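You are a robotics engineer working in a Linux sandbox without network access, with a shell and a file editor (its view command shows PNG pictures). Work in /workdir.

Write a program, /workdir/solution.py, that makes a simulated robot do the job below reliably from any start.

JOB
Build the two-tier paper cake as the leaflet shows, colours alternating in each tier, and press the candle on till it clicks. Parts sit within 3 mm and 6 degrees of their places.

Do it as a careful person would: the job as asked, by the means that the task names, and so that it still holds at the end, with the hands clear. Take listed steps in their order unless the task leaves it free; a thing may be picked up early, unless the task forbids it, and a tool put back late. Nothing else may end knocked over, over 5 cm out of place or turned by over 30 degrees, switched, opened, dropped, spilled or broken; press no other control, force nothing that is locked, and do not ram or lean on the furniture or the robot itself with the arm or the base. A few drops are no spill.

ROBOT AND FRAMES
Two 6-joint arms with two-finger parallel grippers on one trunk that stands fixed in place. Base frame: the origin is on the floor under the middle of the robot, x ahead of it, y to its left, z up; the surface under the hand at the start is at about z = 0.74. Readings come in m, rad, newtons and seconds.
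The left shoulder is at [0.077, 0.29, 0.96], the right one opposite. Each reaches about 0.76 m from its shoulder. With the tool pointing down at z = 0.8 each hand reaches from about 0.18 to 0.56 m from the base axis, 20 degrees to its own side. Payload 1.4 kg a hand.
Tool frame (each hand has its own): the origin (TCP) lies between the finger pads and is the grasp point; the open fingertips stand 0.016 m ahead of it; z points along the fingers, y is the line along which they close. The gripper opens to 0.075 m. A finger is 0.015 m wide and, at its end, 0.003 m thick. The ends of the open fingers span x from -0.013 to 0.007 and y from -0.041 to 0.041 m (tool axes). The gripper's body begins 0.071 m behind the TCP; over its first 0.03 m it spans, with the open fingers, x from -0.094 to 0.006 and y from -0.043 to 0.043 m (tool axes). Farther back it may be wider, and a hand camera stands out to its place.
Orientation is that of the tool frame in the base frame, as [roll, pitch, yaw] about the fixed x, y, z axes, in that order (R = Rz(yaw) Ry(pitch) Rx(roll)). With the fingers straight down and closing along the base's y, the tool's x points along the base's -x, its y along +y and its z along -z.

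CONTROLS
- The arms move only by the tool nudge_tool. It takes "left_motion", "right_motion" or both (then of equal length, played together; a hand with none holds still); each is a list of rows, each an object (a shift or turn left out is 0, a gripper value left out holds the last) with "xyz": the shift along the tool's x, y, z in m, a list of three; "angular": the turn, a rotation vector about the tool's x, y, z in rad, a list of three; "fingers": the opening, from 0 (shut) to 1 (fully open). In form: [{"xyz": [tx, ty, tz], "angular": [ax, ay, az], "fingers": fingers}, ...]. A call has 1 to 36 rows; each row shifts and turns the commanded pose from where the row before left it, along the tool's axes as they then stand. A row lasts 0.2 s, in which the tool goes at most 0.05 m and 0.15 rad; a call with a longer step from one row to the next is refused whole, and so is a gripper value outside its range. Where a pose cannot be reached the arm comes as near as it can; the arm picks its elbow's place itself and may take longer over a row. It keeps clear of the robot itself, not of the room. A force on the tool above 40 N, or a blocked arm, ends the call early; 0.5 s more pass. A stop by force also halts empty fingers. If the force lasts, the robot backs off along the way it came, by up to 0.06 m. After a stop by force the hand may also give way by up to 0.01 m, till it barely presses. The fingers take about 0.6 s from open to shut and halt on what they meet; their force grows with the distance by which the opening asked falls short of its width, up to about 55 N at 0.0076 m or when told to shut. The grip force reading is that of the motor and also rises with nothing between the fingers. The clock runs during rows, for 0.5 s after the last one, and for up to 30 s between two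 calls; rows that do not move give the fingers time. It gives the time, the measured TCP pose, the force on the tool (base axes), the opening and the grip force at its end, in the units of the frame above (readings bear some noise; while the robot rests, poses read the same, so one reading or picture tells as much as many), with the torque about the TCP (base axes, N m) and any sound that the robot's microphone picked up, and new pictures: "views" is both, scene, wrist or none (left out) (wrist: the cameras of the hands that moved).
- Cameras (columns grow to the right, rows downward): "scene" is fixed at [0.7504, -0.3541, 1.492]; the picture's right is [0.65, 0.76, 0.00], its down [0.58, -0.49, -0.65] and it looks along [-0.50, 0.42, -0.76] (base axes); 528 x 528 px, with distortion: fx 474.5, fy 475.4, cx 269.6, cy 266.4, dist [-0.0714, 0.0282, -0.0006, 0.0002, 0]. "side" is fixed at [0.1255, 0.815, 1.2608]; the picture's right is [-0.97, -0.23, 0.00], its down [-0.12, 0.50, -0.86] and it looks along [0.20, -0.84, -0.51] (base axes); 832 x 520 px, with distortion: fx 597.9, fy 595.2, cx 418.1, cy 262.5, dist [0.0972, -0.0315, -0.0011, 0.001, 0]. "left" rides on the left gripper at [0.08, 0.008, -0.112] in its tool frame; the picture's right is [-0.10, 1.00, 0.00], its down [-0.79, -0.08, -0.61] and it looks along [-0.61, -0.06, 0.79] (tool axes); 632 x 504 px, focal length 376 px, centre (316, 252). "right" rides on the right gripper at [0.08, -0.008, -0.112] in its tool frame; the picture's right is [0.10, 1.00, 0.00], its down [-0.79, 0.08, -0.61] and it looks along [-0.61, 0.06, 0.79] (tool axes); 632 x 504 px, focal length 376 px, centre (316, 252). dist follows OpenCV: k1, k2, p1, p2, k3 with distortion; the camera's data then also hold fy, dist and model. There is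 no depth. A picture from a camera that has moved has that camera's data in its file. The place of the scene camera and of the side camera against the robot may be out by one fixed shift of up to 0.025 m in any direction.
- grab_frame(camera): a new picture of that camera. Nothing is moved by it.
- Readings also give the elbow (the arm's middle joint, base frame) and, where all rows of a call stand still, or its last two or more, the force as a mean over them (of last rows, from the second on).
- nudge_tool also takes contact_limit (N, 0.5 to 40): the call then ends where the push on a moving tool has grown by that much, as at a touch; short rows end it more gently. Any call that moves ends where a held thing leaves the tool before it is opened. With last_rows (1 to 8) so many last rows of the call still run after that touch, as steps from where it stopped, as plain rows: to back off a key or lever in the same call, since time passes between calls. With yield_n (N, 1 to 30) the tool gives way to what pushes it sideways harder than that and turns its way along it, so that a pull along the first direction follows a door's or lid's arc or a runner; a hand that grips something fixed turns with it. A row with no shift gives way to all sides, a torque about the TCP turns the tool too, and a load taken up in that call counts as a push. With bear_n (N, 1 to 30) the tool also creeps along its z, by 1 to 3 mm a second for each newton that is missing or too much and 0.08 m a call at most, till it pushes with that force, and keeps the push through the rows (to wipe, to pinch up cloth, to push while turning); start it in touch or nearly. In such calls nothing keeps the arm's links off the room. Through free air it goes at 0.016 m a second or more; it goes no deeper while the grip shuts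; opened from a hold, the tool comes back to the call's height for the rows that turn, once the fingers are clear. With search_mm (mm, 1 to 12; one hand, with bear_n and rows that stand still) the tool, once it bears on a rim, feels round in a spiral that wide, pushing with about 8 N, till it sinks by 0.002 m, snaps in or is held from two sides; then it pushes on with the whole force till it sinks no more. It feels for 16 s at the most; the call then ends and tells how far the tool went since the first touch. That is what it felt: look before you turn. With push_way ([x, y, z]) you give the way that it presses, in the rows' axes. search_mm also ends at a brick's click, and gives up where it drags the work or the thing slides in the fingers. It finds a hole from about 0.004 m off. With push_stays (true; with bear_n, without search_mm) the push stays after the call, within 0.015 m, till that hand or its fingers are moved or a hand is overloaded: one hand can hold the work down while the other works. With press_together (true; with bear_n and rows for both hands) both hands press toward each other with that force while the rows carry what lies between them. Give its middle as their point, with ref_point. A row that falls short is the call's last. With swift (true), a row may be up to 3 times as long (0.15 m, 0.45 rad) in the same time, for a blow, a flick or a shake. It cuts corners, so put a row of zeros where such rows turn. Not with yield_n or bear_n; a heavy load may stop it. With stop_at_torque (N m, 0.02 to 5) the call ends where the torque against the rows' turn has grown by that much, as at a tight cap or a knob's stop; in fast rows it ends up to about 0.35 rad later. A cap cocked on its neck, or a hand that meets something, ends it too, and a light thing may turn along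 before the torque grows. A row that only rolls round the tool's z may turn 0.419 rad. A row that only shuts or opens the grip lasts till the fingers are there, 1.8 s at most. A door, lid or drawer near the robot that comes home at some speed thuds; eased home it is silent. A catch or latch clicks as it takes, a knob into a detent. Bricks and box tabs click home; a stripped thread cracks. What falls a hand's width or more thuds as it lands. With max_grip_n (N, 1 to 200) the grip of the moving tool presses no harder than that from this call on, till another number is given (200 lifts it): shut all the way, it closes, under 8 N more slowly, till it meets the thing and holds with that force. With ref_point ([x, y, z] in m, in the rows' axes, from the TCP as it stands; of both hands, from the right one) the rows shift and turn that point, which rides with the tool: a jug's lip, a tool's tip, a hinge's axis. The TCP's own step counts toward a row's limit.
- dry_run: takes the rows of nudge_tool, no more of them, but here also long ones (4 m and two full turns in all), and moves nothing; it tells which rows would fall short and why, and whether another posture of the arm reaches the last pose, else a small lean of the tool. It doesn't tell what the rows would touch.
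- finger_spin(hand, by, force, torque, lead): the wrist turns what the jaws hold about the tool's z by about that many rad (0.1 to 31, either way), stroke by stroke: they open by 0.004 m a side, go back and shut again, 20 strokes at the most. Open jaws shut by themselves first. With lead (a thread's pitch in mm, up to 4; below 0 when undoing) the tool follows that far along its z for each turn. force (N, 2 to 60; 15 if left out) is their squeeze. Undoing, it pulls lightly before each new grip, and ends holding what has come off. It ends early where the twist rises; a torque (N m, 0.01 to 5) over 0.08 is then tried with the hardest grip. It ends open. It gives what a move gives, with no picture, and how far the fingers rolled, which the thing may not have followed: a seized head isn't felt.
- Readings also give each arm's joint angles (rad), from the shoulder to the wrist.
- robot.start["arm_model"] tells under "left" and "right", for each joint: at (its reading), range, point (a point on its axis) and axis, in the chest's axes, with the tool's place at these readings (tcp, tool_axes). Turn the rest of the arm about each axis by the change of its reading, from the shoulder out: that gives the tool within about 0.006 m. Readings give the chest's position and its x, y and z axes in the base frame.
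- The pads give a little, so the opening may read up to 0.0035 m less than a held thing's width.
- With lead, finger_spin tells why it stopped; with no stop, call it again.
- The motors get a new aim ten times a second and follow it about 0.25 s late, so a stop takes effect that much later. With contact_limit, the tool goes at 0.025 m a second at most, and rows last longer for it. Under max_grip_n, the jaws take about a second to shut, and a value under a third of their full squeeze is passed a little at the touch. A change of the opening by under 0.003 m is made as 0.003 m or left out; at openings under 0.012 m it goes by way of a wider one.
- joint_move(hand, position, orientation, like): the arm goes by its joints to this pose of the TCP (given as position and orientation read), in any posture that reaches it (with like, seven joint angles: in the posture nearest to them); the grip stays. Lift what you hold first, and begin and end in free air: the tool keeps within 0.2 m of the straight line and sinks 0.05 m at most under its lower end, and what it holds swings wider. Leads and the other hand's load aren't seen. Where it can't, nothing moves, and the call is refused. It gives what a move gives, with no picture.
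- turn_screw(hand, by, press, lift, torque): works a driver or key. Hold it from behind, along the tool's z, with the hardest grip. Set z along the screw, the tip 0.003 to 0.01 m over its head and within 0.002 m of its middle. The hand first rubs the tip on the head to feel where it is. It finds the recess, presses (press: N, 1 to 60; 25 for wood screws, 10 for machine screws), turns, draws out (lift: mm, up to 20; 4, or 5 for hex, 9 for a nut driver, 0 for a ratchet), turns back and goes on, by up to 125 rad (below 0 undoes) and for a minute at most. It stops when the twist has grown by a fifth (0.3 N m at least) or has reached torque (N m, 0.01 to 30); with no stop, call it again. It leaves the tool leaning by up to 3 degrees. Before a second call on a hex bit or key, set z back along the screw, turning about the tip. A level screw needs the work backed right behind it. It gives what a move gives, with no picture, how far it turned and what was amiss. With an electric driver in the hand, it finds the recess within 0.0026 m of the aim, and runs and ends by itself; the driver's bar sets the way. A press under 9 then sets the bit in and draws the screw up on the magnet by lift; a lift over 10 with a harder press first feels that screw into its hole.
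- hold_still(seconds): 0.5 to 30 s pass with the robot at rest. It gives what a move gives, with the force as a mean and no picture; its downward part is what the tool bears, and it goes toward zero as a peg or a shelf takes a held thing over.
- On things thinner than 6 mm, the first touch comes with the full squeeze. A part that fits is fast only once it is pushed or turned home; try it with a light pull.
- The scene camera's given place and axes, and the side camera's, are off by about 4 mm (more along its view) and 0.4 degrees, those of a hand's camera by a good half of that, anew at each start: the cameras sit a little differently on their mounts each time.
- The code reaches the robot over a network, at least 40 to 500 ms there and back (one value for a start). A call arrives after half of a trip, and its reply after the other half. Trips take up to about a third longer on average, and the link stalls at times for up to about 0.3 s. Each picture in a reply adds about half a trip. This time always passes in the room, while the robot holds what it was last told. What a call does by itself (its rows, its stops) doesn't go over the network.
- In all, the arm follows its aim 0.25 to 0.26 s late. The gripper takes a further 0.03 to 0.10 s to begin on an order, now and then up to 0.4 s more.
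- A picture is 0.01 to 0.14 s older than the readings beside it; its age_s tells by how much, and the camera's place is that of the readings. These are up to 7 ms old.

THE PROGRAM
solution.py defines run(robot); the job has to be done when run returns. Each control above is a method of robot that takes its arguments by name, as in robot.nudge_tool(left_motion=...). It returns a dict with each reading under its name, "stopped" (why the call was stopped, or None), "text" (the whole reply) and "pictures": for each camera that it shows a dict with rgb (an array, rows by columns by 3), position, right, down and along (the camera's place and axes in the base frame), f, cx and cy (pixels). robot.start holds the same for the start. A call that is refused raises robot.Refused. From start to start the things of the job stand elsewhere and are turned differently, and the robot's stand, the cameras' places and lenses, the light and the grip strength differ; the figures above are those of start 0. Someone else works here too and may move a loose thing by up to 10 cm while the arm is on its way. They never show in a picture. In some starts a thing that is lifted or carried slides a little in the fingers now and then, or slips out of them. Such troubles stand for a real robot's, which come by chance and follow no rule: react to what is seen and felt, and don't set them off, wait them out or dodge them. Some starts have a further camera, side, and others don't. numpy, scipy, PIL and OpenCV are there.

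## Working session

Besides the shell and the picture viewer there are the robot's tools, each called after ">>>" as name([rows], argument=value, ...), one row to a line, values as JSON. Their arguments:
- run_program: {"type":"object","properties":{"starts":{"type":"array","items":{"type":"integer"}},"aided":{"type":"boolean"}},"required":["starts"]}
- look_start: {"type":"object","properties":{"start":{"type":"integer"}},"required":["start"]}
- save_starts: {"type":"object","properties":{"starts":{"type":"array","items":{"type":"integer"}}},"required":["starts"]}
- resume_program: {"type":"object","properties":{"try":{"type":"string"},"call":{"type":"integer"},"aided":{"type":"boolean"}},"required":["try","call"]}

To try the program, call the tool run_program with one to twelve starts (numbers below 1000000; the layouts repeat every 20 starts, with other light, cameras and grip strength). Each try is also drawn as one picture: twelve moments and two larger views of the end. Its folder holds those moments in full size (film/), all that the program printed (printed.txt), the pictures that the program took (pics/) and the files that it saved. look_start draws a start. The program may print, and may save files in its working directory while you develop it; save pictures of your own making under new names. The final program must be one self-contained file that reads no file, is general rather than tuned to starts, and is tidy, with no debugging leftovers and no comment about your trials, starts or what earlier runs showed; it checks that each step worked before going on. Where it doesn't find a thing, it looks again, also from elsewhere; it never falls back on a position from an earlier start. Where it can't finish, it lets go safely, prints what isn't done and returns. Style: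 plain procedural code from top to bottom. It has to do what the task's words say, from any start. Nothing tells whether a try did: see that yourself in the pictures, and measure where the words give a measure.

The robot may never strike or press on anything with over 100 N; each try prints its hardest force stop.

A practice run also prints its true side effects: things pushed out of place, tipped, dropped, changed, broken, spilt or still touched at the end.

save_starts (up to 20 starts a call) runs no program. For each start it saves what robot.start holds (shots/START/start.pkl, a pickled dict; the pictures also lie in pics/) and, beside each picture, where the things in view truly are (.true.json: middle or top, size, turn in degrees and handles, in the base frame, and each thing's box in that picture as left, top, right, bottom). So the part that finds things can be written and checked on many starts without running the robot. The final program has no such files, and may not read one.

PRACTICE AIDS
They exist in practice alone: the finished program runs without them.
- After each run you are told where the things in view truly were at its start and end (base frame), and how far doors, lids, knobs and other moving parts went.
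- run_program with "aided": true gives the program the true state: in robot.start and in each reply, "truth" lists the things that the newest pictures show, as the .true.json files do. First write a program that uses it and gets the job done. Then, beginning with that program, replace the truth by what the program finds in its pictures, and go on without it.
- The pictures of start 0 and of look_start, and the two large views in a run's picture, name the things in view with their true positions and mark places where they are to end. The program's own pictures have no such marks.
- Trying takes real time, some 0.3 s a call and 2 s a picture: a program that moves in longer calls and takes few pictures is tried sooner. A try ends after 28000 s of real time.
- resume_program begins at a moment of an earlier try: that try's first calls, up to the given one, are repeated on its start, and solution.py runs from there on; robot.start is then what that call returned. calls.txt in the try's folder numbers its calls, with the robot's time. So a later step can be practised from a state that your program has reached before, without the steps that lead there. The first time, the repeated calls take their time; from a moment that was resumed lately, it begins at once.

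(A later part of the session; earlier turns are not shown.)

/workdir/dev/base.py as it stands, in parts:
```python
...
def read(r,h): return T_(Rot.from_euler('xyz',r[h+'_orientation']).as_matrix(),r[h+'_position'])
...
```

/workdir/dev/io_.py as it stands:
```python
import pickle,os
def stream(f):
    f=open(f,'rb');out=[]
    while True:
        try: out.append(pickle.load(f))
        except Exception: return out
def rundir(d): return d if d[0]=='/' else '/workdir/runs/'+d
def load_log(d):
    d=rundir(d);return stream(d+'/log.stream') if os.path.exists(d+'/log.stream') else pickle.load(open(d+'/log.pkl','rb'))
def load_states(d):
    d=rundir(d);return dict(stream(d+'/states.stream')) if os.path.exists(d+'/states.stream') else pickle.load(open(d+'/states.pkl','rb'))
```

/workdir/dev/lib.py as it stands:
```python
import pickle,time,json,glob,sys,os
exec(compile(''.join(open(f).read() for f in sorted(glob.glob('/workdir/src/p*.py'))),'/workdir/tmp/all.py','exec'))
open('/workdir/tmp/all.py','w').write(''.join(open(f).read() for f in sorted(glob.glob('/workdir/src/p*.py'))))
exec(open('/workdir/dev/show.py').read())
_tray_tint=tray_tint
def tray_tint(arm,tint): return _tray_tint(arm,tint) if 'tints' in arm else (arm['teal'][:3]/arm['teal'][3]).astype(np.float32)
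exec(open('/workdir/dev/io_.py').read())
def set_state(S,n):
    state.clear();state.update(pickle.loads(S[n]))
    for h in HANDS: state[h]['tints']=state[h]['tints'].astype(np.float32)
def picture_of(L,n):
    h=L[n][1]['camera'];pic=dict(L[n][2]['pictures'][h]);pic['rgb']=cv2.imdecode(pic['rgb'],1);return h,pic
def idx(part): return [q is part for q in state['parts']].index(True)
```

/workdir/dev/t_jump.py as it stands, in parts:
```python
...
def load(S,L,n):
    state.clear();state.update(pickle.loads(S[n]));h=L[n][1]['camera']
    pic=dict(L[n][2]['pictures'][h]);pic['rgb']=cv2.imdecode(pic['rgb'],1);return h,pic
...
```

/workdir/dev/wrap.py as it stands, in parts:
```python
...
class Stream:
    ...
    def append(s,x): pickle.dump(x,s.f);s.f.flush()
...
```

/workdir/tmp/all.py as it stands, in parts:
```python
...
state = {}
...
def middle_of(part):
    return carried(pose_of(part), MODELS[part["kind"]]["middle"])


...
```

```bash
cd /workdir; sed -n 421,731p src/p4*.py
```

```text
    """Where a part of this kind may stand, each as a spot and a radius: on the cake after a fall, or on the table."""
    camera, drum = view["camera"], only("drum")
    ahead, above = camera[:3, :3] @ (0, -0.3, 1), camera[2, 3] - TRAY_HEIGHT
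    table = [(camera[:3, 3] - ahead * above / ahead[2], 1.1 * above)]
    if kind in state["falls"] and kind in LARGE + SMALL and drum["pose"] is not None:
        return [(np.r_[drum["pose"][:2, 3], floor_height(kind)], 1.4 * MODELS[kind]["size"])] + table
    return table


def discover(view, kind, spot, radius):
    """Give what stands of this kind round a spot, and is not yet explained, to the parts that are in doubt."""
    model, family = MODELS[kind], [part for part in state["parts"] if part["kind"] == kind]
    rest = frame(spot - model["middle"] * (1, 1, 0))
    pivot, turn = carried(rest, model["middle"]), 0 if model["round"] else np.pi
    for score, move in colour_search(view, faces_of(kind, rest), pivot, radius, turn, len(family) + 2):
        place = carried(move, pivot)
        doubted = [part for part in family if part["doubt"] and part["seat"] is None and not part["hand"]]
        explained = any(beside_ray(view, place, middle_of(part))
                        < (20 if part["match"] else 30 + 3 * unsure_of(view, part)[:2].max())
                        for part in family if not part["doubt"])
        if score > 0.4 and doubted and not explained:
            part = min(doubted, key=lambda other: 150 if other["pose"] is None else norm(middle_of(other) - place))
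            place_best(view, part, look_alikes(view, kind, move @ rest))


def sampled(view, image, points, blur):
    """A blurred image at a table of points, with nothing where the hand covers it."""
    image = cv2.GaussianBlur((image.T * open_pixels(view).T).T.astype(np.float32), (0, 0), blur)
    return cv2.remap(image, project(view, points).astype(np.float32), None, cv2.INTER_LINEAR)


def note_stray(view, kind):
    """Look for a fallen part where the tray shows most of its colour with no known part to explain it."""
    grid = np.stack(np.meshgrid(np.arange(150, 700, 5.0), np.arange(-450, 600, 5.0), TRAY_HEIGHT), 3)[:, :, 0]
    spots, bare = grid.reshape(-1, 3), np.zeros(grid.shape[:2])
    for index in clear_of_others(view, spots):
        bare.flat[index] = cv2.pointPolygonTest(state["tray"], spots[index, :2], True) > 5
    shares = cv2.blur(bare * sampled(view, colour_map(view, MODELS[kind]["skin"][0, 3]), grid, 1), (9, 9))
    if shares.max() > state["falls"][kind]["share"]:
        state["falls"][kind] = {"place": spots[shares.argmax()], "share": shares.max()}


def knobs_of(kind):
    """The middles of a part's upright cylinders, which look alike from all sides, with their colours."""
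    return [(np.array([x, 0, (low + high) / 2]), COLOUR[colour])
            for x, _, low, high, _, colour in MODELS[kind]["posts"]]


def evidence(view, kind, poses, blur):
    """How well a part, at each of the poses, explains the edges and the colours in a view."""
    model, eyes = MODELS[kind], (inv(poses) @ view["camera"][:, 3])[:, :3]
    edges, skin, planes = model["edges"][::2], model["skin"], model["solids"][0]

    def placed(points):
        return points[:, :3] @ poses[:, :3, :3].transpose(0, 2, 1) + poses[:, None, :3, 3]

    def facing(points):
        return (eyes @ planes[:, :3].T > planes[:, 3]) @ (points[:, :3] @ planes[:, :3].T > planes[:, 3] - 1).T

    # As complex numbers, the squares of the slopes tell which way edges run, whichever side is the brighter.
    grain = np.square(slopes_of(view)[..., :3] + 1j * slopes_of(view)[..., 3:]).sum(2)
    grain = sampled(view, np.dstack([grain.real, grain.imag]), placed(edges), blur) @ (1, 1j)
    along = (project(view, placed(edges[:, :3] + edges[:, 3:6])) - project(view, placed(edges))) @ (1, 1j)
    lines = -(grain / (abs(grain) + 0.5 / blur) * np.conj(along / abs(along)) ** 2).real
    colours = sampled(view, colour_map(view, skin[0, 3]), placed(skin), blur) - 0.3
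    inside = placed(0.8 * edges[::2, :3] + 0.2 * model["middle"])
    score = (lines * facing(edges)).sum(1) / (facing(edges).sum(1) + 10) + 0.6 * (colours * facing(skin)).mean(1)
    for knob, colour in knobs_of(kind):
        score += 0.4 * sampled(view, colour_map(view, colour), placed(knob + 4 * spokes(4)), 3).mean(1)
    return score - sampled(view, colour_map(view, COLOUR["teal"]) > 0.3, inside, blur).mean(1)


def resting_poses(kind, place):
    """Poses round a place in which a part rests on the tray with one face or another."""
    model, span, poses = MODELS[kind], np.arange(-30, 31, 12), []
    for normal in model["solids"][0][:, :3]:
        axis = np.cross(UP, normal) + (1e-6, 0, 0)
        down = frame(NONE, np.arccos(-normal[2]) * axis / norm(axis)) @ frame(-model["middle"])
        height = TRAY_HEIGHT - carried(down, model["edges"][:, :3])[:, 2].min()
        poses += [frame((place[0] + x, place[1] + y, height), turn * UP) @ down
                  for x, y, turn in product(span, span, SPINS)]
    return np.array(poses)


def best_attitude(views, kind, place):
    """The pose near a place that explains the views best, and how well.

    The guesses that it refines rest on the tray, or are turned any way about what looks like the rose or shaft.
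    """
    model, (knob, colour), span = MODELS[kind], knobs_of(kind)[0], np.arange(-128, 129, 4)
    spots = np.stack(np.meshgrid(place[0] + span, place[1] + span, TRAY_HEIGHT + np.arange(8, 140, 4)), 3)
    spots, hints = spots.reshape(len(span), -1, 3), ((colour, 6), (model["skin"][0, 3], 25))
    odds = np.prod([0.1 + sampled(view, colour_map(view, hint), spots, blur)
                    for view, (hint, blur) in product(views, hints)], 0)
    others = [part for part in known_parts() if not part["doubt"]]
    taken = [carried(part["pose"], knob) for part in others if part["kind"] == kind]
    middles = np.array([middle_of(part) for part in others]).reshape(-1, 1, 3)

    def scores(poses, blur):
        poses = poses @ frame(-knob)
        sunk = TRAY_HEIGHT - poses[:, 2, 3] - (poses[:, 2, :3] @ model["edges"][:, :3].T).min(1)
        apart = norm((poses @ frame(model["middle"]))[:, :3, 3] - middles, axis=2).min(0, initial=np.inf)
        clash = np.maximum(sunk, 0) / 40 + np.maximum(1 - apart / (0.75 * model["size"]), 0)
        return np.mean([evidence(view, kind, poses, blur) for view in views], 0) - clash

    poses = resting_poses(kind, place) @ frame(knob)
    seeds = list(poses[np.argsort(-scores(poses, 8))[:80]])
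    for count in (120, 60, 40, 40, 20, 20):
        for spot in taken:
            odds[norm(spots - spot, axis=2) < 18] = 0
        taken = [spots.reshape(-1, 3)[odds.argmax()]]
        poses = np.array([frame(taken[0], turn) for turn in Rotation.random(3000, 0).as_matrix()])
        seeds += list(poses[np.argsort(-scores(poses, 8))[:count]])
    poses, steps = np.array(seeds), np.vstack([np.zeros(6), np.eye(6), -np.eye(6)]) * np.repeat((1, 0.035), 3)
    for size in np.geomspace(5, 0.5, 24):
        trials = (poses[:, None] @ [frame(*step.reshape(2, 3)) for step in size * steps]).reshape(-1, 4, 4)
        fits = scores(trials, 1.5 + size)
        best = fits.reshape(len(poses), -1).argmax(1) + len(steps) * np.arange(len(poses))
        poses = trials[best[np.argsort(-fits[best])[:int(0.9 * len(best))]]]
    return poses[0] @ frame(-knob), fits.max()


def note_tray(view):
    """Widen the known floor of the tray by the largest teal patch in the view."""
    teal = (likeness(view["tint"][::4, ::4], COLOUR["teal"]) > 0.3).astype(np.uint8)
    count, labels, stats, _ = cv2.connectedComponentsWithStats(cv2.erode(teal, np.ones((3, 3))))
    if count > 1 and stats[1:, 4].max() > 400 and any(part["match"] for part in known_parts() if not part["hand"]):
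        pixels = 4 * np.argwhere(labels == 1 + stats[1:, 4].argmax())[:, ::-1]
        rays = np.c_[(pixels - view["centre"]) / view["f"], np.ones(len(pixels))] @ view["camera"][:3, :3].T
        rays = rays[rays[:, 2] < -0.6]
        eye = view["camera"][:3, 3]
        points = np.vstack([state["tray"], (eye + rays * (TRAY_HEIGHT - eye[2]) / rays[:, 2:])[:, :2]])
        state["tray"] = cv2.convexHull(points.astype(np.float32))[:, 0] if len(points) else state["tray"]


def mean_match(parts):
    seen = [part for part in parts if part["match"] is not None]
    return np.average([part["match"] for part in seen], weights=[part["shown"] for part in seen]) if seen else 0


def best_fit(view, parts, trials, bar):
    """Try moves of parts, each with its spreads and a handicap, and keep the one that matches best above bar."""
    saved = snapshot()
    best = (bar, saved, [part["match"] for part in parts])
    for pivot, move, spreads, handicap in trials:
        for part in parts:
            part["pose"] = pivot @ move @ inv(pivot) @ part["pose"]
        loosen(parts, pivot, spreads)
        aim(view)
        if spreads[0] > 2:
            for part in parts:
                align(view, part)
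        fit_outlines(view, parts)
        if mean_match(parts) - handicap > best[0]:
            best = (mean_match(parts) - handicap, snapshot(), [part["match"] for part in parts])
        restore(saved)
    restore(best[1])
    for part, match in zip(parts, best[2]):
        part["match"] = match
    aim(view)


def slopes_of(view):
    """The steps of colour across and down the picture, each scaled to one at the most."""
    if "slopes" not in view:
        slopes = np.dstack([cv2.Sobel(view["lab"], cv2.CV_32F, *way) for way in ((1, 0), (0, 1))])
        view["slopes"] = slopes / np.sqrt(np.square(slopes).sum(2, keepdims=True) + 15 ** 2)
    return view["slopes"]


def slopes_at(view, points):
    pixels = project(view, points).astype(np.float32)
    return np.dstack([cv2.remap(half, pixels, None, cv2.INTER_LINEAR) for half in np.dsplit(slopes_of(view), 2)])


def clear_of_others(view, points):
    return in_sight(view, points, view["near"] + [(pose, planes + (0, 0, 0, 1.2)) for pose, planes in view["far"]])


def remember_looks(view, part):
    """Keep the points of a held part at which the picture shows the clearest steps."""
    eye, points = view["camera"][:3, 3], far_points(view, 2).reshape(-1, 3)
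    ways = [passage(points, eye, *solid) for solid in solids_of(part)]
    shares = np.max([leave * (enter < leave) for enter, leave in ways], 0)
    points = (points + shares[:, None] * (eye - points))[shares > 0]
    points = points[clear_of_others(view, points)]
    if len(points) > 300:
        slopes = slopes_at(view, points[None])[0]
        clearest = np.argsort(-norm(slopes, axis=1))[:600]
        part["looks"] = carried(inv(pose_of(part)), points[clearest]), slopes[clearest]


def slide_of(view, part):
    """How a held part has slid and swung between the pads, going by its remembered looks. None if they are gone."""
    (points, slopes), pads = part["looks"], pads_of(part)
    points, units = carried(inv(pads) @ part["pose"], points), np.array([1, 1, 1, 0.03, 0.03, 0.03])

    def scores(moves):
        poses = [view["tool"] @ pads @ frame(*(move * units).reshape(2, 3)) for move in moves]
        places = np.array([carried(pose, points) for pose in poses])
        return (slopes_at(view, places) * slopes).sum(2).mean(1) - 0.015 * np.sqrt(norm(moves, axis=1))

    model = MODELS[part["kind"]]
    sinks = np.arange(-5, min(model["bulk"][:, 2].max() - model["grip"][2] - 2, 22), 0.7)
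    grid = np.array([(0, 0, -sink, 0, swing, 0) for sink in sinks for swing in range(-14, 15)])
    steps, found = np.vstack([np.zeros(6), np.eye(6)[[0, 2, 4, 5]], -np.eye(6)[[0, 2, 4, 5]]]), []
    for move in (np.zeros(6), *grid[np.argsort(-scores(grid))[:4]]):
        for size in np.repeat((0.8, 0.4, 0.2), 4):
            move = move + size * steps[scores(move + size * steps).argmax()]
        found.append(move)
    fits = scores(np.array(found))
    return found[fits.argmax()] * units if fits.max() > 0.25 * np.square(slopes).sum(1).mean() else None


def follow_held(view, part):
    """Fit a part that has just been gripped. From then on, see whether it moves in the fingers."""
    if part["looks"] is None:
        fit_outlines(view, [part])
        remember_looks(view, part)
        return
    pads, slide = pads_of(part), slide_of(view, part)
    if slide is not None:
        part["pose"] = pads @ frame(*slide.reshape(2, 3)) @ inv(pads) @ part["pose"]
        aim(view)
        return
    best_fit(view, [part], [(pads, frame(NONE, (0, swing, 0)), (2, 0.3, 2, 0.03, 0.06, 0.05), 0.03 * abs(swing))
                            for swing in np.arange(-1.2, 1.3, 0.12)], GOOD_MATCH)
    if part["match"]:
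        remember_looks(view, part)


def moves_of_cake(view):
    """Where the colours of a well seen cake show it, if it has been shifted as a whole."""
    faces = np.vstack([faces_of(part["kind"], part["pose"]) for part in cake()])
    faces = faces[in_sight(view, faces[:, :3], view["near"] + view["far"])]
    moves = colour_search(view, faces, middle_of(only("drum")), 110, 0.4, 2) if len(faces) > 40 else []
    return [move for score, move in moves if score > 0.3]


def follow_nudged(view, parts):
    """Fit parts that no longer match where they were. A wedge may have gone round with the board."""
    if parts[0]["kind"] in SMALL and parts[0]["seat"] is not None:
        trials = [(only("board")["pose"], frame(NONE, turn * UP), (0.5, 0.5, 0, 0, 0, 0.04), 0)
                  for turn in (-0.3, -0.2, -0.1, 0.1, 0.2, 0.3)]
        best_fit(view, parts, trials, max(mean_match(parts) + 0.08, FAIR_MATCH))
    pivot, still = centre_of(parts[0]), np.eye(4)
    trials = [(pivot, still, (1.5, 1.5, 0, 0, 0, 0.04), 0), (pivot, still, (10, 10, 0, 0, 0, 0.2), 0.04)]
    if len(parts) == 1:
        trials.append((pivot, still, (3, 3, 4, 0.06, 0.06, 0.06), 0.1))
    else:
        trials += [(pivot, inv(pivot) @ move @ pivot, (3, 3, 0, 0, 0, 0.06), 0.06) for move in moves_of_cake(view)]
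    best_fit(view, parts, trials, max(mean_match(parts) + 0.06, GOOD_MATCH))


def fit_in_place(view, parts):
    """Fit the fingers and those of the parts that turn out to be where the filter has them."""
    fingers = [{"kind": kind, "hand": view["hand"], "pose": frame((0, side * view["gap"] / 2, 0))}
               for kind, side in (("finger+", 1), ("finger-", -1))]
    saved = snapshot()
    for _ in range(4):
        fit_outlines(view, fingers + parts)
        poor = [part for part in parts if part["match"] is not None and part["match"] < FAIR_MATCH]
        if not poor:
            break
        limit = (min(part["match"] for part in poor) + FAIR_MATCH) / 2
        parts = [part for part in parts if part["match"] is None or part["match"] > limit]
        restore(saved)
        aim(view)


def fixed(part):
    """Whether a part can move only with the whole cake: it is on the dowel or under the board."""
    return part["seat"] is not None and part["kind"] not in SMALL and only("board")["seat"] is not None


def study(hand, picture, at_rest=True):
    """Take in a new picture from a hand's camera. None if it fits nowhere and the arm may not be at rest."""
    forget_play(hand)
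    view = make_view(hand, picture)
    for part in state["parts"]:
        part["match"] = None
    standing = [part for part in known_parts() if not part["hand"] and not (part["doubt"] and lies(part))]
    saved = snapshot()
    for part in sorted(standing, key=lambda other: unsure_of(view, other)[:2].max()):
        if not part["doubt"] and not mistakable(view, part):
            align(view, part)
    standing = [part for part in standing if not mistakable(view, part)]
    fit_in_place(view, standing)
    matches = [part["match"] for part in standing if part["match"] is not None and not part["doubt"]]
    if not at_rest and len(matches) > 1 and max(matches) < FAIR_MATCH:
        restore(saved)
        return None
    for part in standing:
        group = cake() if part["kind"] == "drum" else [part]
        if fixed(part):
            part["doubt"] = False
        elif sum(member["shown"] for member in group if member["match"] is not None) >= 30:
            lost = only("drum")["doubt"] if part["seat"] is not None else part["doubt"] and len(group) == 1
            if mean_match(group) < GOOD_MATCH and not lost:
                follow_nudged(view, group)
            part["doubt"] = bool(mean_match(group) < (GOOD_MATCH if lost else FAIR_MATCH - 0.05 * (not part["doubt"])))
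    for kind in dict.fromkeys(part["kind"] for part in state["parts"] if part["doubt"] and part["seat"] is None):
        if not seated() if kind == "drum" else state["linked"]:
            for spot, radius in grounds(view, kind):
                discover(view, kind, spot, radius)
        if kind in state["falls"]:
            note_stray(view, kind)
    note_tray(view)
    return view
```

```bash
cd /workdir; cat src/p3*.py; cat dev/x_shift.py; cat dev/t_chi.py; cat dev/e.sh; cat dev/mk.sh
```

```text
# ---------------------------------------------------------------- arms

# The errors of an arm, as the filter holds them.
OFFSET, SAG, STAND, PLAY, MOUNT = slice(0, 6), slice(6, 12), slice(12, 18), slice(18, 24), slice(24, 30)
ERROR_SPREAD = np.r_[[0.035] * 6, 0, 2e-5, 3e-5, 8e-5, 8e-5, 0, [20] * 3, [0.012] * 3,
                     [0.6] * 3, [0.0035] * 3, [1.5] * 3, [0.003] * 3]
ARM_SIZE = len(ERROR_SPREAD)
JOINTS = [0, 1, 3, 4, 5, 6]
LEAST_BEND, LEAST_ELBOW = 0.25, 0.56
# A joint starts to turn when its aim is FRICTION away from the middle of its dead band, which lies at LEAD.
FRICTION = np.array([0.008, 0.019, 0.015, 0.015, 0.013, 0.016])
LEAD = np.array([0, -0.004, -0.001, -0.002, 0, 0])
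STIFFNESS = 1000 * np.array([72, 72, 72, 24, 10, 10])


def read_pose(reply, hand):
    turn = Rotation.from_euler("xyz", reply[hand + "_orientation"]).as_matrix()
    return frame(1000 * np.array(reply[hand + "_position"]), turn)


def camera_pose(picture):
    axes = np.transpose([picture["right"], picture["down"], picture["along"]])
    return frame(1000 * np.array(picture["position"]), Rotation.from_matrix(axes).as_matrix())


def load_arm(start, hand):
    model, chest = start["arm_model"][hand], np.array(start["chest position"])
    axes = np.array(model["axis"])[JOINTS]
    axes /= norm(axes, axis=1)[:, None]
    points = 1000 * (np.array(model["point"])[JOINTS] + chest)
    tool = Rotation.from_matrix(np.transpose(model["tool_axes"])).as_matrix()
    first = HANDS.index(hand) * ARM_SIZE
    return {"at": np.array(model["at"])[JOINTS], "range": np.array(model["range"])[JOINTS],
            "axes": axes, "points": points, "tool": frame(1000 * (model["tcp"] + chest), tool),
            "wrist": points[5] + axes[5] * (axes[5] @ (points[4] - points[5])),
            "mount": inv(read_pose(start, hand)) @ camera_pose(start["pictures"][hand]),
            "columns": slice(first, first + ARM_SIZE), "command": read_pose(start, hand),
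            "lead": LEAD.copy(), "friction": FRICTION.copy(), "tints": np.zeros((0, 3), np.float32)}


def chain(arm, joints):
    """The tool's pose by the arm model, and the twist of each joint."""
    pose, twists = np.eye(4), np.zeros((6, 6))
    for i, (axis, point) in enumerate(zip(arm["axes"], arm["points"])):
        twists[3:, i] = pose[:3, :3] @ axis
        twists[:3, i] = skew(carried(pose, point)) @ twists[3:, i]
        turn = rotation(axis * (joints[i] - arm["at"][i]))
        pose = pose @ frame(point - turn @ point, turn)
    return pose @ arm["tool"], twists


def model_joints(arm, tool, bend=0.02):
    """Invert chain. A pose beyond reach is drawn in till the elbow has this bend; also give by how much."""
    (swing, pitch, _, _, yaw, roll), points = arm["axes"], arm["points"]
    motion = tool @ inv(arm["tool"])
    wrist = carried(motion, arm["wrist"]) - points[0]
    base = angle_about(swing, arm["wrist"] - points[0], wrist)
    back = rotation(-base * swing)
    turn = back @ motion[:3, :3]
    total = angle_about(pitch, skew(pitch) @ roll, skew(pitch) @ turn @ roll)
    turn = rotation(-total * pitch) @ turn
    fifth = angle_about(yaw, roll, turn @ roll)
    sixth = angle_about(roll, yaw, rotation(-fifth * yaw) @ turn @ yaw)
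    upper, fore = points[2] - points[1], points[3] - points[2]
    span = points[0] + back @ wrist + rotation(total * pitch) @ (points[3] - arm["wrist"]) - points[1]
    squares, doubled = upper @ upper + fore @ fore, 2 * norm(upper) * norm(fore)
    room = np.sqrt(max(squares + doubled * np.cos(bend) - span[2] ** 2, 1.0))
    short = max(norm(span[:2]) - room, 0.0)
    span[:2] *= 1 - short / norm(span[:2])
    elbow = np.arccos(np.clip((span @ span - squares) / doubled, -1, 1)) - angle_about(pitch, upper, fore)
    shoulder = angle_about(pitch, upper + rotation(elbow * pitch) @ fore, span)
    joints = arm["at"] + (base, shoulder, elbow, total - shoulder - elbow, fifth, sixth)
    return wrapped(joints), short


def levers(arm, joints):
    """How fast each joint lifts the gripper's weight."""
    pose, twists = chain(arm, joints)
    return twists[2] - skew(carried(pose, (-40, 0, -100)))[2] @ twists[3:]


def friction_at(arm, joints):
    """The shoulder's friction grows with its load."""
    return arm["friction"] * (1, 0.37 + abs(levers(arm, joints)[1]) / 475, 1, 1, 1, 1)


def corrections(arm):
    errors, shoulder = arm["errors"], frame(arm["points"][0])
    return shoulder @ frame(*errors[STAND].reshape(2, 3)) @ inv(shoulder), frame(*errors[PLAY].reshape(2, 3))


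def true_tool(arm, joints):
    """The tool's true pose at these readings, and its twist for each error of the arm."""
    lever, (stand, play) = levers(arm, joints), corrections(arm)
    pose, twists = chain(arm, joints + arm["errors"][OFFSET] + arm["errors"][SAG] * lever)
    pose, twists = stand @ pose @ play, adjoint(stand) @ twists
    return pose, np.hstack([twists, twists * lever, adjoint(frame(arm["points"][0])), adjoint(pose), np.zeros((6, 6))])


def joints_for(arm, tool):
    """Invert true_tool; also give how far the pose lies beyond reach."""
    stand, play = corrections(arm)
    joints, short = model_joints(arm, inv(stand) @ tool @ inv(play), LEAST_BEND)
    joints = joints - arm["errors"][OFFSET]
    return joints - arm["errors"][SAG] * levers(arm, joints), short


def joint_room(arm, joints):
    return min((joints - arm["range"][:, 0]).min(), (arm["range"][:, 1] - joints).min())


def joints_now(hand):
    return model_joints(state[hand], read_pose(state["reply"], hand))[0]


def tool_now(hand):
    return true_tool(state[hand], joints_now(hand))[0]


def gap_now(hand):
    return 1000 * state["reply"][hand + "_finger_gap"]



# ---- development: displace the drum or the cake in the filter, as if someone had moved it
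import os as _os
_S=int(_os.getcwd().split('start')[-1].split('/')[0]) if 'start' in _os.getcwd() else None
_rng=None;_plan_=[]
def _shift(d):
    a=_rng.uniform(0,6.3);pv=frame(middle_of(only('drum')));M=frame(d*np.array([np.cos(a),np.sin(a),0]))@pv@frame(NONE,_rng.uniform(-.25,.25)*UP*bool(seated()))@inv(pv)
    for p in cake(): p['pose']=M@p['pose']
    P('SHIFT',round(d),len(seated()))
_travel0=travel;_count=[0]
def travel(hand,goal,*a,**k):
    global _rng
    if _rng is None:
        _rng=np.random.default_rng(int(1e4*abs(state['robot'].start['left_position'][0])+1e7*abs(state['robot'].start['right_position'][1])))
        _plan_.extend([int(_rng.integers(3,9)),int(_rng.integers(1,16))])
    _count[0]+=1
    ok=_travel0(hand,goal,*a,**k)
    if _count[0]==_plan_[0] and only('drum')['pose'] is not None: _shift(_rng.uniform(15,70))
    if state['linked'] and len(seated())==_plan_[1] and norm((goal[:3,3]-middle_of(only('drum')))[:2])<130:
        _plan_[1]=-1;_shift(_rng.uniform(25,90))
    return ok
exec(open('/workdir/dev/lib.py').read())
def it(f):
    f=open(f,'rb')
    while True:
        try: yield pickle.load(f)
        except Exception: return
def chi(h):
    k=ERROR_SPREAD>0;return ((state[h]['errors'][k]/ERROR_SPREAD[k])**2).sum()
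for d in sorted(sum([glob.glob('/workdir/runs/%s*/states.stream'%a) for a in sys.argv[1:]],[])):
    best=0
    for k,s in it(d):
        state.clear();state.update(pickle.loads(s));best=max(best,chi('left'),chi('right'))
        if isinstance(k,str): break
    print(d.split('/')[3].replace('_start','/'),'%.0f,%.0f(%.0f)'%(chi('left'),chi('right'),best),end=' | ')
python3 /workdir/dev/ev.py "$@" | sed 's/tilt 0//g; s/relook \[\]//; s/stop \[\]//; s/reach \[\]//; s/heard \[[^]]*\]//; s/nopick \[\]//; s/slip \[\]//; s/turn \[\]//; s/unseat 0//; s/  */ /g' | cut -c1-240
#!/bin/bash
# mk.sh [extra file]: development build of solution.py
cd /workdir; cat src/p*.py $1 dev/wrap.py > solution.py; python3 -m py_compile solution.py
```

```bash
cd /workdir; cat src/p5*.py; cat dev/wrap.py
```

```text
# ---------------------------------------------------------------- moving

POINTING_DOWN = np.diag([-1.0, 1.0, -1.0])
PARKED = {"left": (250, 440, 960), "right": (250, -360, 960)}
FULL_GAP = 75.0
# The front edge (x, z) of the slab on which the arms stand, and of the box round it that the robot keeps out of.
SLAB, KEEP_OUT = np.array([160.0, 865.0]), np.array([145.0, 880.0])


def tool_pose(place, yaw=0.0, lean=0.0):
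    """The fingers point down, leaning away from the camera's side."""
    return frame(place, rotation(yaw * UP) @ rotation((0, -lean, 0)) @ POINTING_DOWN)


def within_range(hand, joints):
    limits = state[hand]["range"]
    return np.clip(joints, limits[:, 0] + 0.04, limits[:, 1] - 0.04)


def anchor(hand):
    """Give the arm a known aim at the place where it stands."""
    arm, robot = state[hand], state["robot"]
    arm["command"] = chain(arm, within_range(hand, joints_now(hand)) + arm["lead"])[0]
    try:
        state["reply"] = robot.joint_move(
            hand=hand, position=(arm["command"][:3, 3] / 1000).tolist(),
            orientation=Rotation.from_matrix(arm["command"][:3, :3]).as_euler("xyz").tolist())
    except robot.Refused:
        arm["command"] = read_pose(state["reply"], hand)


def rows_to(command, goal, reach=48.0, swing=0.145):
    """Rows of nudge_tool from one aim to another, rounded as the robot takes them, and the aim that they end at."""
    start, step, rows = command, inv(command) @ goal, []
    count = int(max(norm(step[:3, 3]) / reach, norm(rotation_vector(step)) / swing)) + 1
    for i in range(count):
        step = inv(command) @ between(start, goal, (i + 1) / count)
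        shift, turn = step[:3, 3].round(1), rotation_vector(step).round(4)
        rows.append({"xyz": (shift / 1000).tolist(), "angular": turn.tolist()})
        command = command @ frame(shift, turn)
    return rows, command


def drive(hand, aims, gap=None, **options):
    """Play joint aims, a row for each. False if the call was cut short; interrupted if the held part is gone."""
    arm, rows, held = state[hand], [], held_by(hand)
    for joints in aims:
        more, arm["command"] = rows_to(arm["command"], chain(arm, joints)[0])
        rows += more
    if gap is not None:
        rows[0]["fingers"] = min(gap / FULL_GAP, 1.0)
    for first in range(0, len(rows), 36):
        reply = state["reply"] = state["robot"].nudge_tool(**{hand + "_motion": rows[first:first + 36]}, **options)
        state["clicked"] |= "snap" in reply["text"] or "click" in reply["text"]
        short = reply["stopped"] or "out of reach" in reply["text"]
        if short:
            anchor(hand)
        if held and gap_now(hand) < 0.6 * MODELS[held["kind"]]["width"]:
            raise InterruptedError(f"the {held['kind']} part slipped out of the fingers")
        if short:
            return False
    return True


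def follow(hand, path, gap=None, free=True):
    """Lead the joints along a path, each aimed ahead by its friction, which moves in free air refine.

    The elbow goes down slowly: driven faster than it would sink, it hangs in its backlash, unseen by the readings.
    """
    arm, aims, last = state[hand], [], joints_now(hand)
    for joints in path:
        way = np.clip((joints - last) / 0.001, -1, 1)
        steps = np.linspace(last, joints, int(max(joints[2] - last[2], 0) / 0.06) + 2)[1:]
        aims += list(steps + arm["lead"] + friction_at(arm, joints) * way)
        last = joints
    done = drive(hand, aims + 2 * aims[-1:] + [last + arm["lead"]], gap)
    if done and free:
        lag = np.clip(last - joints_now(hand), -0.012, 0.012) * (abs(way) == 1)
        arm["lead"] = np.clip(arm["lead"] + 0.25 * lag, LEAD - 0.6 * FRICTION, LEAD + 0.6 * FRICTION)
        arm["friction"] = np.clip(arm["friction"] + 0.15 * lag * way, 0.6 * FRICTION, 1.4 * FRICTION)
    return done


def straight_path(hand, start, goal, step):
    count = int(max(norm(goal[:3, 3] - start[:3, 3]) / step, norm(rotation_vector(inv(start) @ goal)) / 0.08)) + 1
    return [within_range(hand, joints_for(state[hand], between(start, goal, (i + 1) / count))[0]) for i in range(count)]


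def glide(hand, goal, step=8.0, gap=None, free=True):
    return follow(hand, straight_path(hand, tool_now(hand), goal, step), gap, free)


def lift(hand, height):
    glide(hand, shifted(tool_now(hand), height * UP), 10)


def settle(hand, goal, point=NONE, level=0.6, upward=1.2):
    """Push the joints through their friction until a point of the tool is where goal has it."""
    arm, push = state[hand], np.zeros(6)
    for _ in range(7):
        joints = joints_now(hand)
        tool, twists = true_tool(arm, joints)
        miss = carried(goal, point) - carried(tool, point)
        turn = rotation_vector(goal @ inv(tool))
        error = within_range(hand, joints_for(arm, goal)[0]) - joints
        if abs(miss[2]) < upward and norm(turn) < 0.014 and norm(miss[:2]) < 2.5:
            if norm(miss[:2]) < level:
                return True
            slopes = (twists[:3] - skew(carried(tool, point)) @ twists[3:])[:2, 3:5]
            error = np.r_[0, 0, 0, np.linalg.solve(slopes.T @ slopes + 900 * np.eye(2), slopes.T @ miss[:2]), 0]
        error[abs(error) < 0.001] = 0
        again = push * error > 0
        push = np.where(again, push + np.sign(error) * np.maximum(abs(error), 0.15 * FRICTION),
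                        0.7 * friction_at(arm, joints) * np.sign(error))
        push = np.clip(push, -2.2 * FRICTION, 2.2 * FRICTION)
        rest = joints + arm["lead"] + error
        if not drive(hand, 3 * [rest + push] + [rest]):
            break
    return False


def press(hand, goal, point, forces):
    """Aim for goal and beyond, so that the soft joints push a point of the tool straight down with each force."""
    arm = state[hand]
    joints = within_range(hand, joints_for(arm, goal)[0])
    twists = true_tool(arm, joints)[1][:, :6]
    lifts = twists[2] - skew(carried(goal, point))[2] @ twists[3:]
    return drive(hand, [joints + arm["lead"] - lifts * force / STIFFNESS for force in forces])


def look(hand):
    """Take in a picture. If nothing in it is in its place, first let the arm come to rest."""
    robot = state["robot"]
    view = study(hand, robot.grab_frame(camera=hand)["pictures"][hand], False)
    if view is None:
        state["reply"] = robot.hold_still(seconds=1.5)
        view = study(hand, robot.grab_frame(camera=hand)["pictures"][hand])
    return view


def look_holding(hand):
    follow_held(look(hand), held_by(hand))


def set_fingers(hand, gap, **options):
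    return drive(hand, 6 * [model_joints(state[hand], state[hand]["command"])[0]], gap, **options)


def held_by(hand):
    return next((part for part in state["parts"] if part["hand"] == hand), None)


def obstacles(hand, skip=None):
    """Upright cylinders round all that is in the way of a hand: x, y, top and radius."""
    rows = [(0, 0, TRAY_HEIGHT - 6, 2000)] + [(*state[side]["points"][0, :2], 1020, 48) for side in HANDS]
    rows += [(*PARKED[side][:2], 1020, 90) for side in HANDS if hand not in (side, None)]
    for part in known_parts():
        model = MODELS[part["kind"]]
        if part is skip or part["hand"]:
            continue
        if lies(part):
            rows.append((*(middle_of(part) + model["size"] * UP), max(model["size"], 40)))
        else:
            rows += [(*carried(part["pose"], (x, 0, top)), radius) for x, radius, top in model["bulk"]]
    return np.array(rows)


def clearance(points, cylinders):
    """How far points stay from the cylinders and from the robot's own slab."""
    aside = norm(points[:, None, :2] - cylinders[:, :2], axis=2) - cylinders[:, 3]
    return min(np.maximum(aside, points[:, None, 2] - cylinders[:, 2]).min(), (points[:, ::2] - SLAB).max(1).min())


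def passes(hand, path):
    """Ask the robot whether its arm would stay clear of its own body along a path of joints."""
    arm, rows, command, last = state[hand], [], state[hand]["command"], joints_now(hand)
    for joints in path:
        for step in np.linspace(last, joints, int(abs(joints - last).max() / 0.8) + 2)[1:]:
            more, command = rows_to(command, chain(arm, step)[0], 1000, 3)
            rows += more
        last = joints
    try:
        return "meet" not in state["robot"].dry_run(**{hand + "_motion": rows})["text"]
    except state["robot"].Refused:
        return False


def route(hand, goal, points, bulge):
    """Joints that lead up, across and down to goal, as low as all that stands between allows."""
    arm, start, cylinders = state[hand], tool_now(hand), obstacles(hand)
    for height in max(start[2, 3], goal[2, 3]) + np.arange(0, 200, 10):
        tops = [shifted(pose, (bulge * (pose[0, 3] < 320), 0, height - pose[2, 3])) for pose in (start, goal)]
        a, b = (within_range(hand, joints_for(arm, pose)[0]) for pose in tops)
        count = int(max(norm(tops[0] - tops[1]) / 24, abs(b - a).max() / 0.085)) + 2
        across = [a + (b - a) * share for share in (1 - np.cos(np.linspace(0, np.pi, count + 1)[1:])) / 2]
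        if all(clearance(carried(true_tool(arm, joints)[0], points), cylinders) > 16 for joints in across):
            break
    corners = [shifted(pose, (height - pose[2, 3]) * UP) for pose in (start, goal)]
    legs = [(start, corners[0]), (corners[0], tops[0]), (tops[1], corners[1]), (corners[1], goal)]
    paths = [straight_path(hand, *leg, 15) if norm(leg[0] - leg[1]) > 1 else [] for leg in legs]
    return paths[0] + paths[1] + across + paths[2] + paths[3]


def travel(hand, goal, gap=None):
    """Go to goal over all obstacles, swinging wide where the robot's own body is in the way."""
    held, points = held_by(hand), gripper_points(gap or gap_now(hand))
    if held:
        points = np.vstack([points, carried(held["pose"], MODELS[held["kind"]]["edges"][::2, :3])])
    for bulge in (0, 40, 90):
        path = route(hand, goal, points, bulge)
        inner = [joints for joints in path[3:-2] if chain(state[hand], joints)[0][0, 3] < 320]
        if not inner or passes(hand, path[3:-2:len(path) // 20 + 1]):
            break
    return follow(hand, path, gap)


def park(hand):
    travel(hand, tool_pose(PARKED[hand]))


def nearer_hand(place):
    return "left" if place[1] > -20 else "right"


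def use(hand):
    """Take the other hand out of the way."""
    if state["working"] not in (hand, None):
        park(state["working"])
    state["working"] = hand




# ---- development wrapper
import pickle,time,json,glob,sys,os,traceback
exec(open('/workdir/dev/show.py').read())
np.set_printoptions(precision=2,suppress=True,linewidth=200)
TRACE=open('trace.txt','w')
class Stream:
    def __init__(s,name): s.f=open(name,'wb')
    def append(s,x): pickle.dump(x,s.f);s.f.flush()
    def __setitem__(s,k,x): s.append((k,x))
LOG=Stream('log.stream')
def P(*a,loud=False):
    t='%4d %6.1f '%(state['robot'].n,state['reply'].get('time_s',0))+' '.join(map(str,a));print(t,file=TRACE,flush=True)
    if loud: print(t[:160])
class Spy:
    def __init__(s,robot): s.r=robot;s.start=robot.start;s.Refused=robot.Refused;s.n=0;s.states=Stream('states.stream');LOG.append(('start',{},s.pack(robot.start)))
    def pack(s,r): return {**r,'pictures':{k:{**p,'rgb':cv2.imencode('.png',p['rgb'])[1]} for k,p in (r.get('pictures') or {}).items()}}
    def __getattr__(s,name):
        def call(**kw):
            r=getattr(s.r,name)(**kw);s.n+=1;LOG.append((name,kw,s.pack(r)))
            extra=[l for l in r['text'].split('\n') if l and not l.startswith(('left_','right_','time_s','chest','left joints','right joints'))]
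            if name=='dry_run':
                if 'short' in r['text']: P('dry',r['text'][-150:].replace('\n',' '))
            elif (extra and name!='grab_frame') or r.get('stopped'): P('!!',name,r.get('stopped'),extra)
            return r
        return call
def plain(): return pickle.dumps({k:({**v,'pictures':{}} if k=='reply' else {**v,'tints':v['tints'].astype(np.float16)} if k in HANDS else v) for k,v in state.items() if k!='robot'})
_study=study
def study(hand,picture,*a):
    n=state['robot'].n;state['robot'].states[n]=plain()
    v=_study(hand,picture,*a)
    if v is None: P('RELOOK');return None
    cv2.imwrite('v%04d.jpg'%n,draw(v,picture['rgb']),[1,85]);held=held_by(hand)
    P('look',hand,matches(),'' if not held else 'held %s %s'%(held['pose'][:3,3].round(1),np.degrees(rotation_vector(held['pose'])).round(1)))
    return v
def miss_of(hand,goal,point=NONE):
    t=tool_now(hand);return np.r_[carried(t,point)-carried(goal,point),np.degrees(rotation_vector(t@inv(goal)))].round(1)
def idx(part): return [q is part for q in state['parts']].index(True)
_glide=glide
def glide(hand,goal,*a,**k):
    ok=_glide(hand,goal,*a,**k);P('glide z%.0f'%goal[2,3],miss_of(hand,goal),'F',state['reply'][hand+'_wrist_force'],'gap %.1f'%gap_now(hand));return ok
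_travel=travel
def travel(hand,goal,*a,**k):
    ok=_travel(hand,goal,*a,**k);P('travel',hand,goal[:3,3].round(0),miss_of(hand,goal),'q',joints_now(hand));return ok
_settle=settle
def settle(hand,goal,point=NONE,*a,**k):
    n=state['robot'].n;ok=_settle(hand,goal,point,*a,**k);P('settle',ok,state['robot'].n-n,miss_of(hand,goal,point));return ok
_plan=plan
def plan(*a):
    state['robot'].states['plan%d'%state['robot'].n]=plain()
    t=time.process_time();w=_plan(*a)
    P('PLAN',None if not w else '%s %s#%d seat %s lean %.0f spin %.0f cost %.2f'%(w['hand'],w['part']['kind'],idx(w['part']),w['seat'],np.degrees(np.arcsin(w['grasp'][2,0])),w['spin']/DEGREE,w.get('cost',-1)),'' if not w or not lies(w['part']) else 'UPRIGHT tool %.0f -> %.0f part %.0f -> %.0f at %s'%(180-tilt(w['source']@w['grasp'])/DEGREE,180-tilt(w['goal']@w['grasp'])/DEGREE,tilt(w['source'])/DEGREE,tilt(w['goal'])/DEGREE,w['goal'][:3,3].round(0)),'cpu %.1f'%(time.process_time()-t));return w
_way_upright=way_upright
def way_upright(part):
    state['robot'].states['plan%d'%state['robot'].n]=plain()
    w=_way_upright(part);P('UPRIGHT',idx(part),None if not w else '%s cost %.1f tool %.0f at %s'%(w['hand'],w['cost'],180-tilt(w['source']@w['grasp'])/DEGREE,w['goal'][:3,3].round(0)));return w
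_set_upright=set_upright
def set_upright(way):
    _set_upright(way);P('UPRIGHTED',way['part']['doubt'] and not lies(way['part']),'gap %.1f'%gap_now(way['hand']))
_pick_up=pick_up
def pick_up(way):
    ok=_pick_up(way);P('PICK',ok,'gap %.1f'%gap_now(way['hand']),state['reply'][way['hand']+'_grasp_force']);return ok
def seated_line():
    if not seated(): return
    o=[(idx(p),*offset_of(p,seat_pose(p['kind'],p['seat'],True))) for p in seated()]
    P('SEATED',' '.join('%d:%.1f/%.1f'%(i,norm(s),t/DEGREE) for i,s,t in o),'misfits',[idx(p) for p in seated() if misfit(p)>1])
_carry=carry
def carry(way):
    _carry(way);seated_line()
_inspect=inspect
def inspect(tier,limit):
    P('INSPECT');n=len(seated());_inspect(tier,limit);seated_line()
    if len(seated())<n: P('UNSEATED')
_run=run
def run(robot):
    spy=Spy(robot);t=time.process_time()
    try: _run(spy)
    except Exception: P(traceback.format_exc());print(traceback.format_exc()[-300:])
    import resource;print('calls',spy.n,'cpu %.0f'%(time.process_time()-t),'MB',resource.getrusage(0).ru_maxrss//1024);spy.states['end']=plain()
_outer_rise=outer_rise
def outer_rise(part,goal):
    r=_outer_rise(part,goal);P('RISE %s %.1f'%(part['kind'],r),offset_of(part,goal)[0].round(1));return r
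_look_round=look_round
_best_attitude=best_attitude
def best_attitude(*a):
    r=_best_attitude(*a);P('ATTITUDE score %.2f'%r[1]);return r
def look_round(part,place,bar):
    t=time.process_time();P('ROUND',idx(part),place);_look_round(part,place,bar)
    P('FOUND' if not part['doubt'] else 'NOTFOUND',part['match'],*([] if part['doubt'] else [middle_of(part).round(0),'tilt %.0f'%(tilt(part['pose'])/DEGREE),'down',-part['pose'][2,:3]]),'cpu %.1f'%(time.process_time()-t))
_turn_board=turn_board
def turn_board(h):
    P('TURN %.1f'%(twist_of_tiers()/DEGREE));_turn_board(h);P('TURNED %.1f'%(twist_of_tiers()/DEGREE))
_trim=trim
def trim(way):
    seated_line();P('TRIM',idx(way['part']),way['hand'],*[np.round(v,2) for v in offset_of(way['part'],seat_pose(way['part']['kind'],way['seat'],True))]);_trim(way)
def logged(f):
    def g():
        try: return f()
        except Exception: P(traceback.format_exc());print(traceback.format_exc()[-300:]);raise
    return g
build=logged(build);take_bearings=logged(take_bearings)
_way_aside=way_aside
def way_aside(part):
    w=_way_aside(part);P('ASIDE',None if not w else '%s %s cost %.1f to %s'%(w['hand'],w['part']['kind'],w['cost'],w['goal'][:3,3].round(0)));return w
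_sight_drum=sight_drum
def sight_drum(hand,count):
    b=None if only('drum')['pose'] is None else middle_of(only('drum'));r=_sight_drum(hand,count);P('SIGHT',hand,count,r,None if b is None or not r else round(norm(middle_of(only('drum'))-b),1));return r
```

```bash
cd /workdir; cat > dev/t_doubt.py <<'E'
exec(open('/workdir/dev/lib.py').read())
def it(f):
    f=open(f,'rb')
    while True:
        try: yield pickle.load(f)
        except Exception: return
for d in sorted(sum([glob.glob('/workdir/runs/%s*/states.stream'%a) for a in sys.argv[1:]],[])):
    out=[];n=0;dmin=999
    for k,s in it(d):
        state.clear();state.update(pickle.loads(s))
        ps=[p for p in state['parts'] if p['pose'] is not None and not p['doubt'] and not p['hand']]
        for i,p in enumerate(ps):
            for q in ps[:i]:
                if p['kind']==q['kind']: dmin=min(dmin,norm(middle_of(p)-middle_of(q)))
        if isinstance(k,str) and k!='end':
            n+=1
            l=[i for i,p in enumerate(state['parts']) if p['doubt'] and p['seat'] is None]
            if l: out.append('%d:%s'%(n,','.join(map(str,l))))
    print(d.split('/')[3].replace('_start','/'),n,'dmin %.0f'%dmin,' '.join(out)[:120])
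E
OMP_NUM_THREADS=1 python3 dev/t_doubt.py 048 050; sed -n 1,25p src/p1*.py
```

```text
048/442 18 dmin 53 
048/450 16 dmin 53 
048/451 18 dmin 53 
048/452 16 dmin 52 
048/453 19 dmin 52 
048/454 17 dmin 53 
048/455 16 dmin 52 
048/456 19 dmin 53 
048/457 16 dmin 54 
048/458 16 dmin 53 
048/459 17 dmin 53 
048/462 21 dmin 53 
050/463 24 dmin 53 
050/464 15 dmin 0 
050/465 16 dmin 53 
050/466 17 dmin 53 
050/467 17 dmin 53 
050/468 18 dmin 52 
050/469 24 dmin 53 
050/470 16 dmin 53 
"""Build the two-tier paper cake and press the candle on.

The hand cameras fit outline models of the parts. One Kalman filter holds the poses of the
parts together with the errors of both arms, so every picture also calibrates the arm.
Lengths are in millimetres and angles in radians.
"""
from itertools import product

import cv2
import numpy as np
from numpy.linalg import inv, norm
from scipy.optimize import linear_sum_assignment
from scipy.spatial.transform import Rotation

HANDS = ("left", "right")
UP = np.array([0.0, 0.0, 1.0])
NONE = np.zeros(3)
DEGREE = np.pi / 180
TRAY_HEIGHT = 745.0

state = {}


# ---------------------------------------------------------------- frames
```

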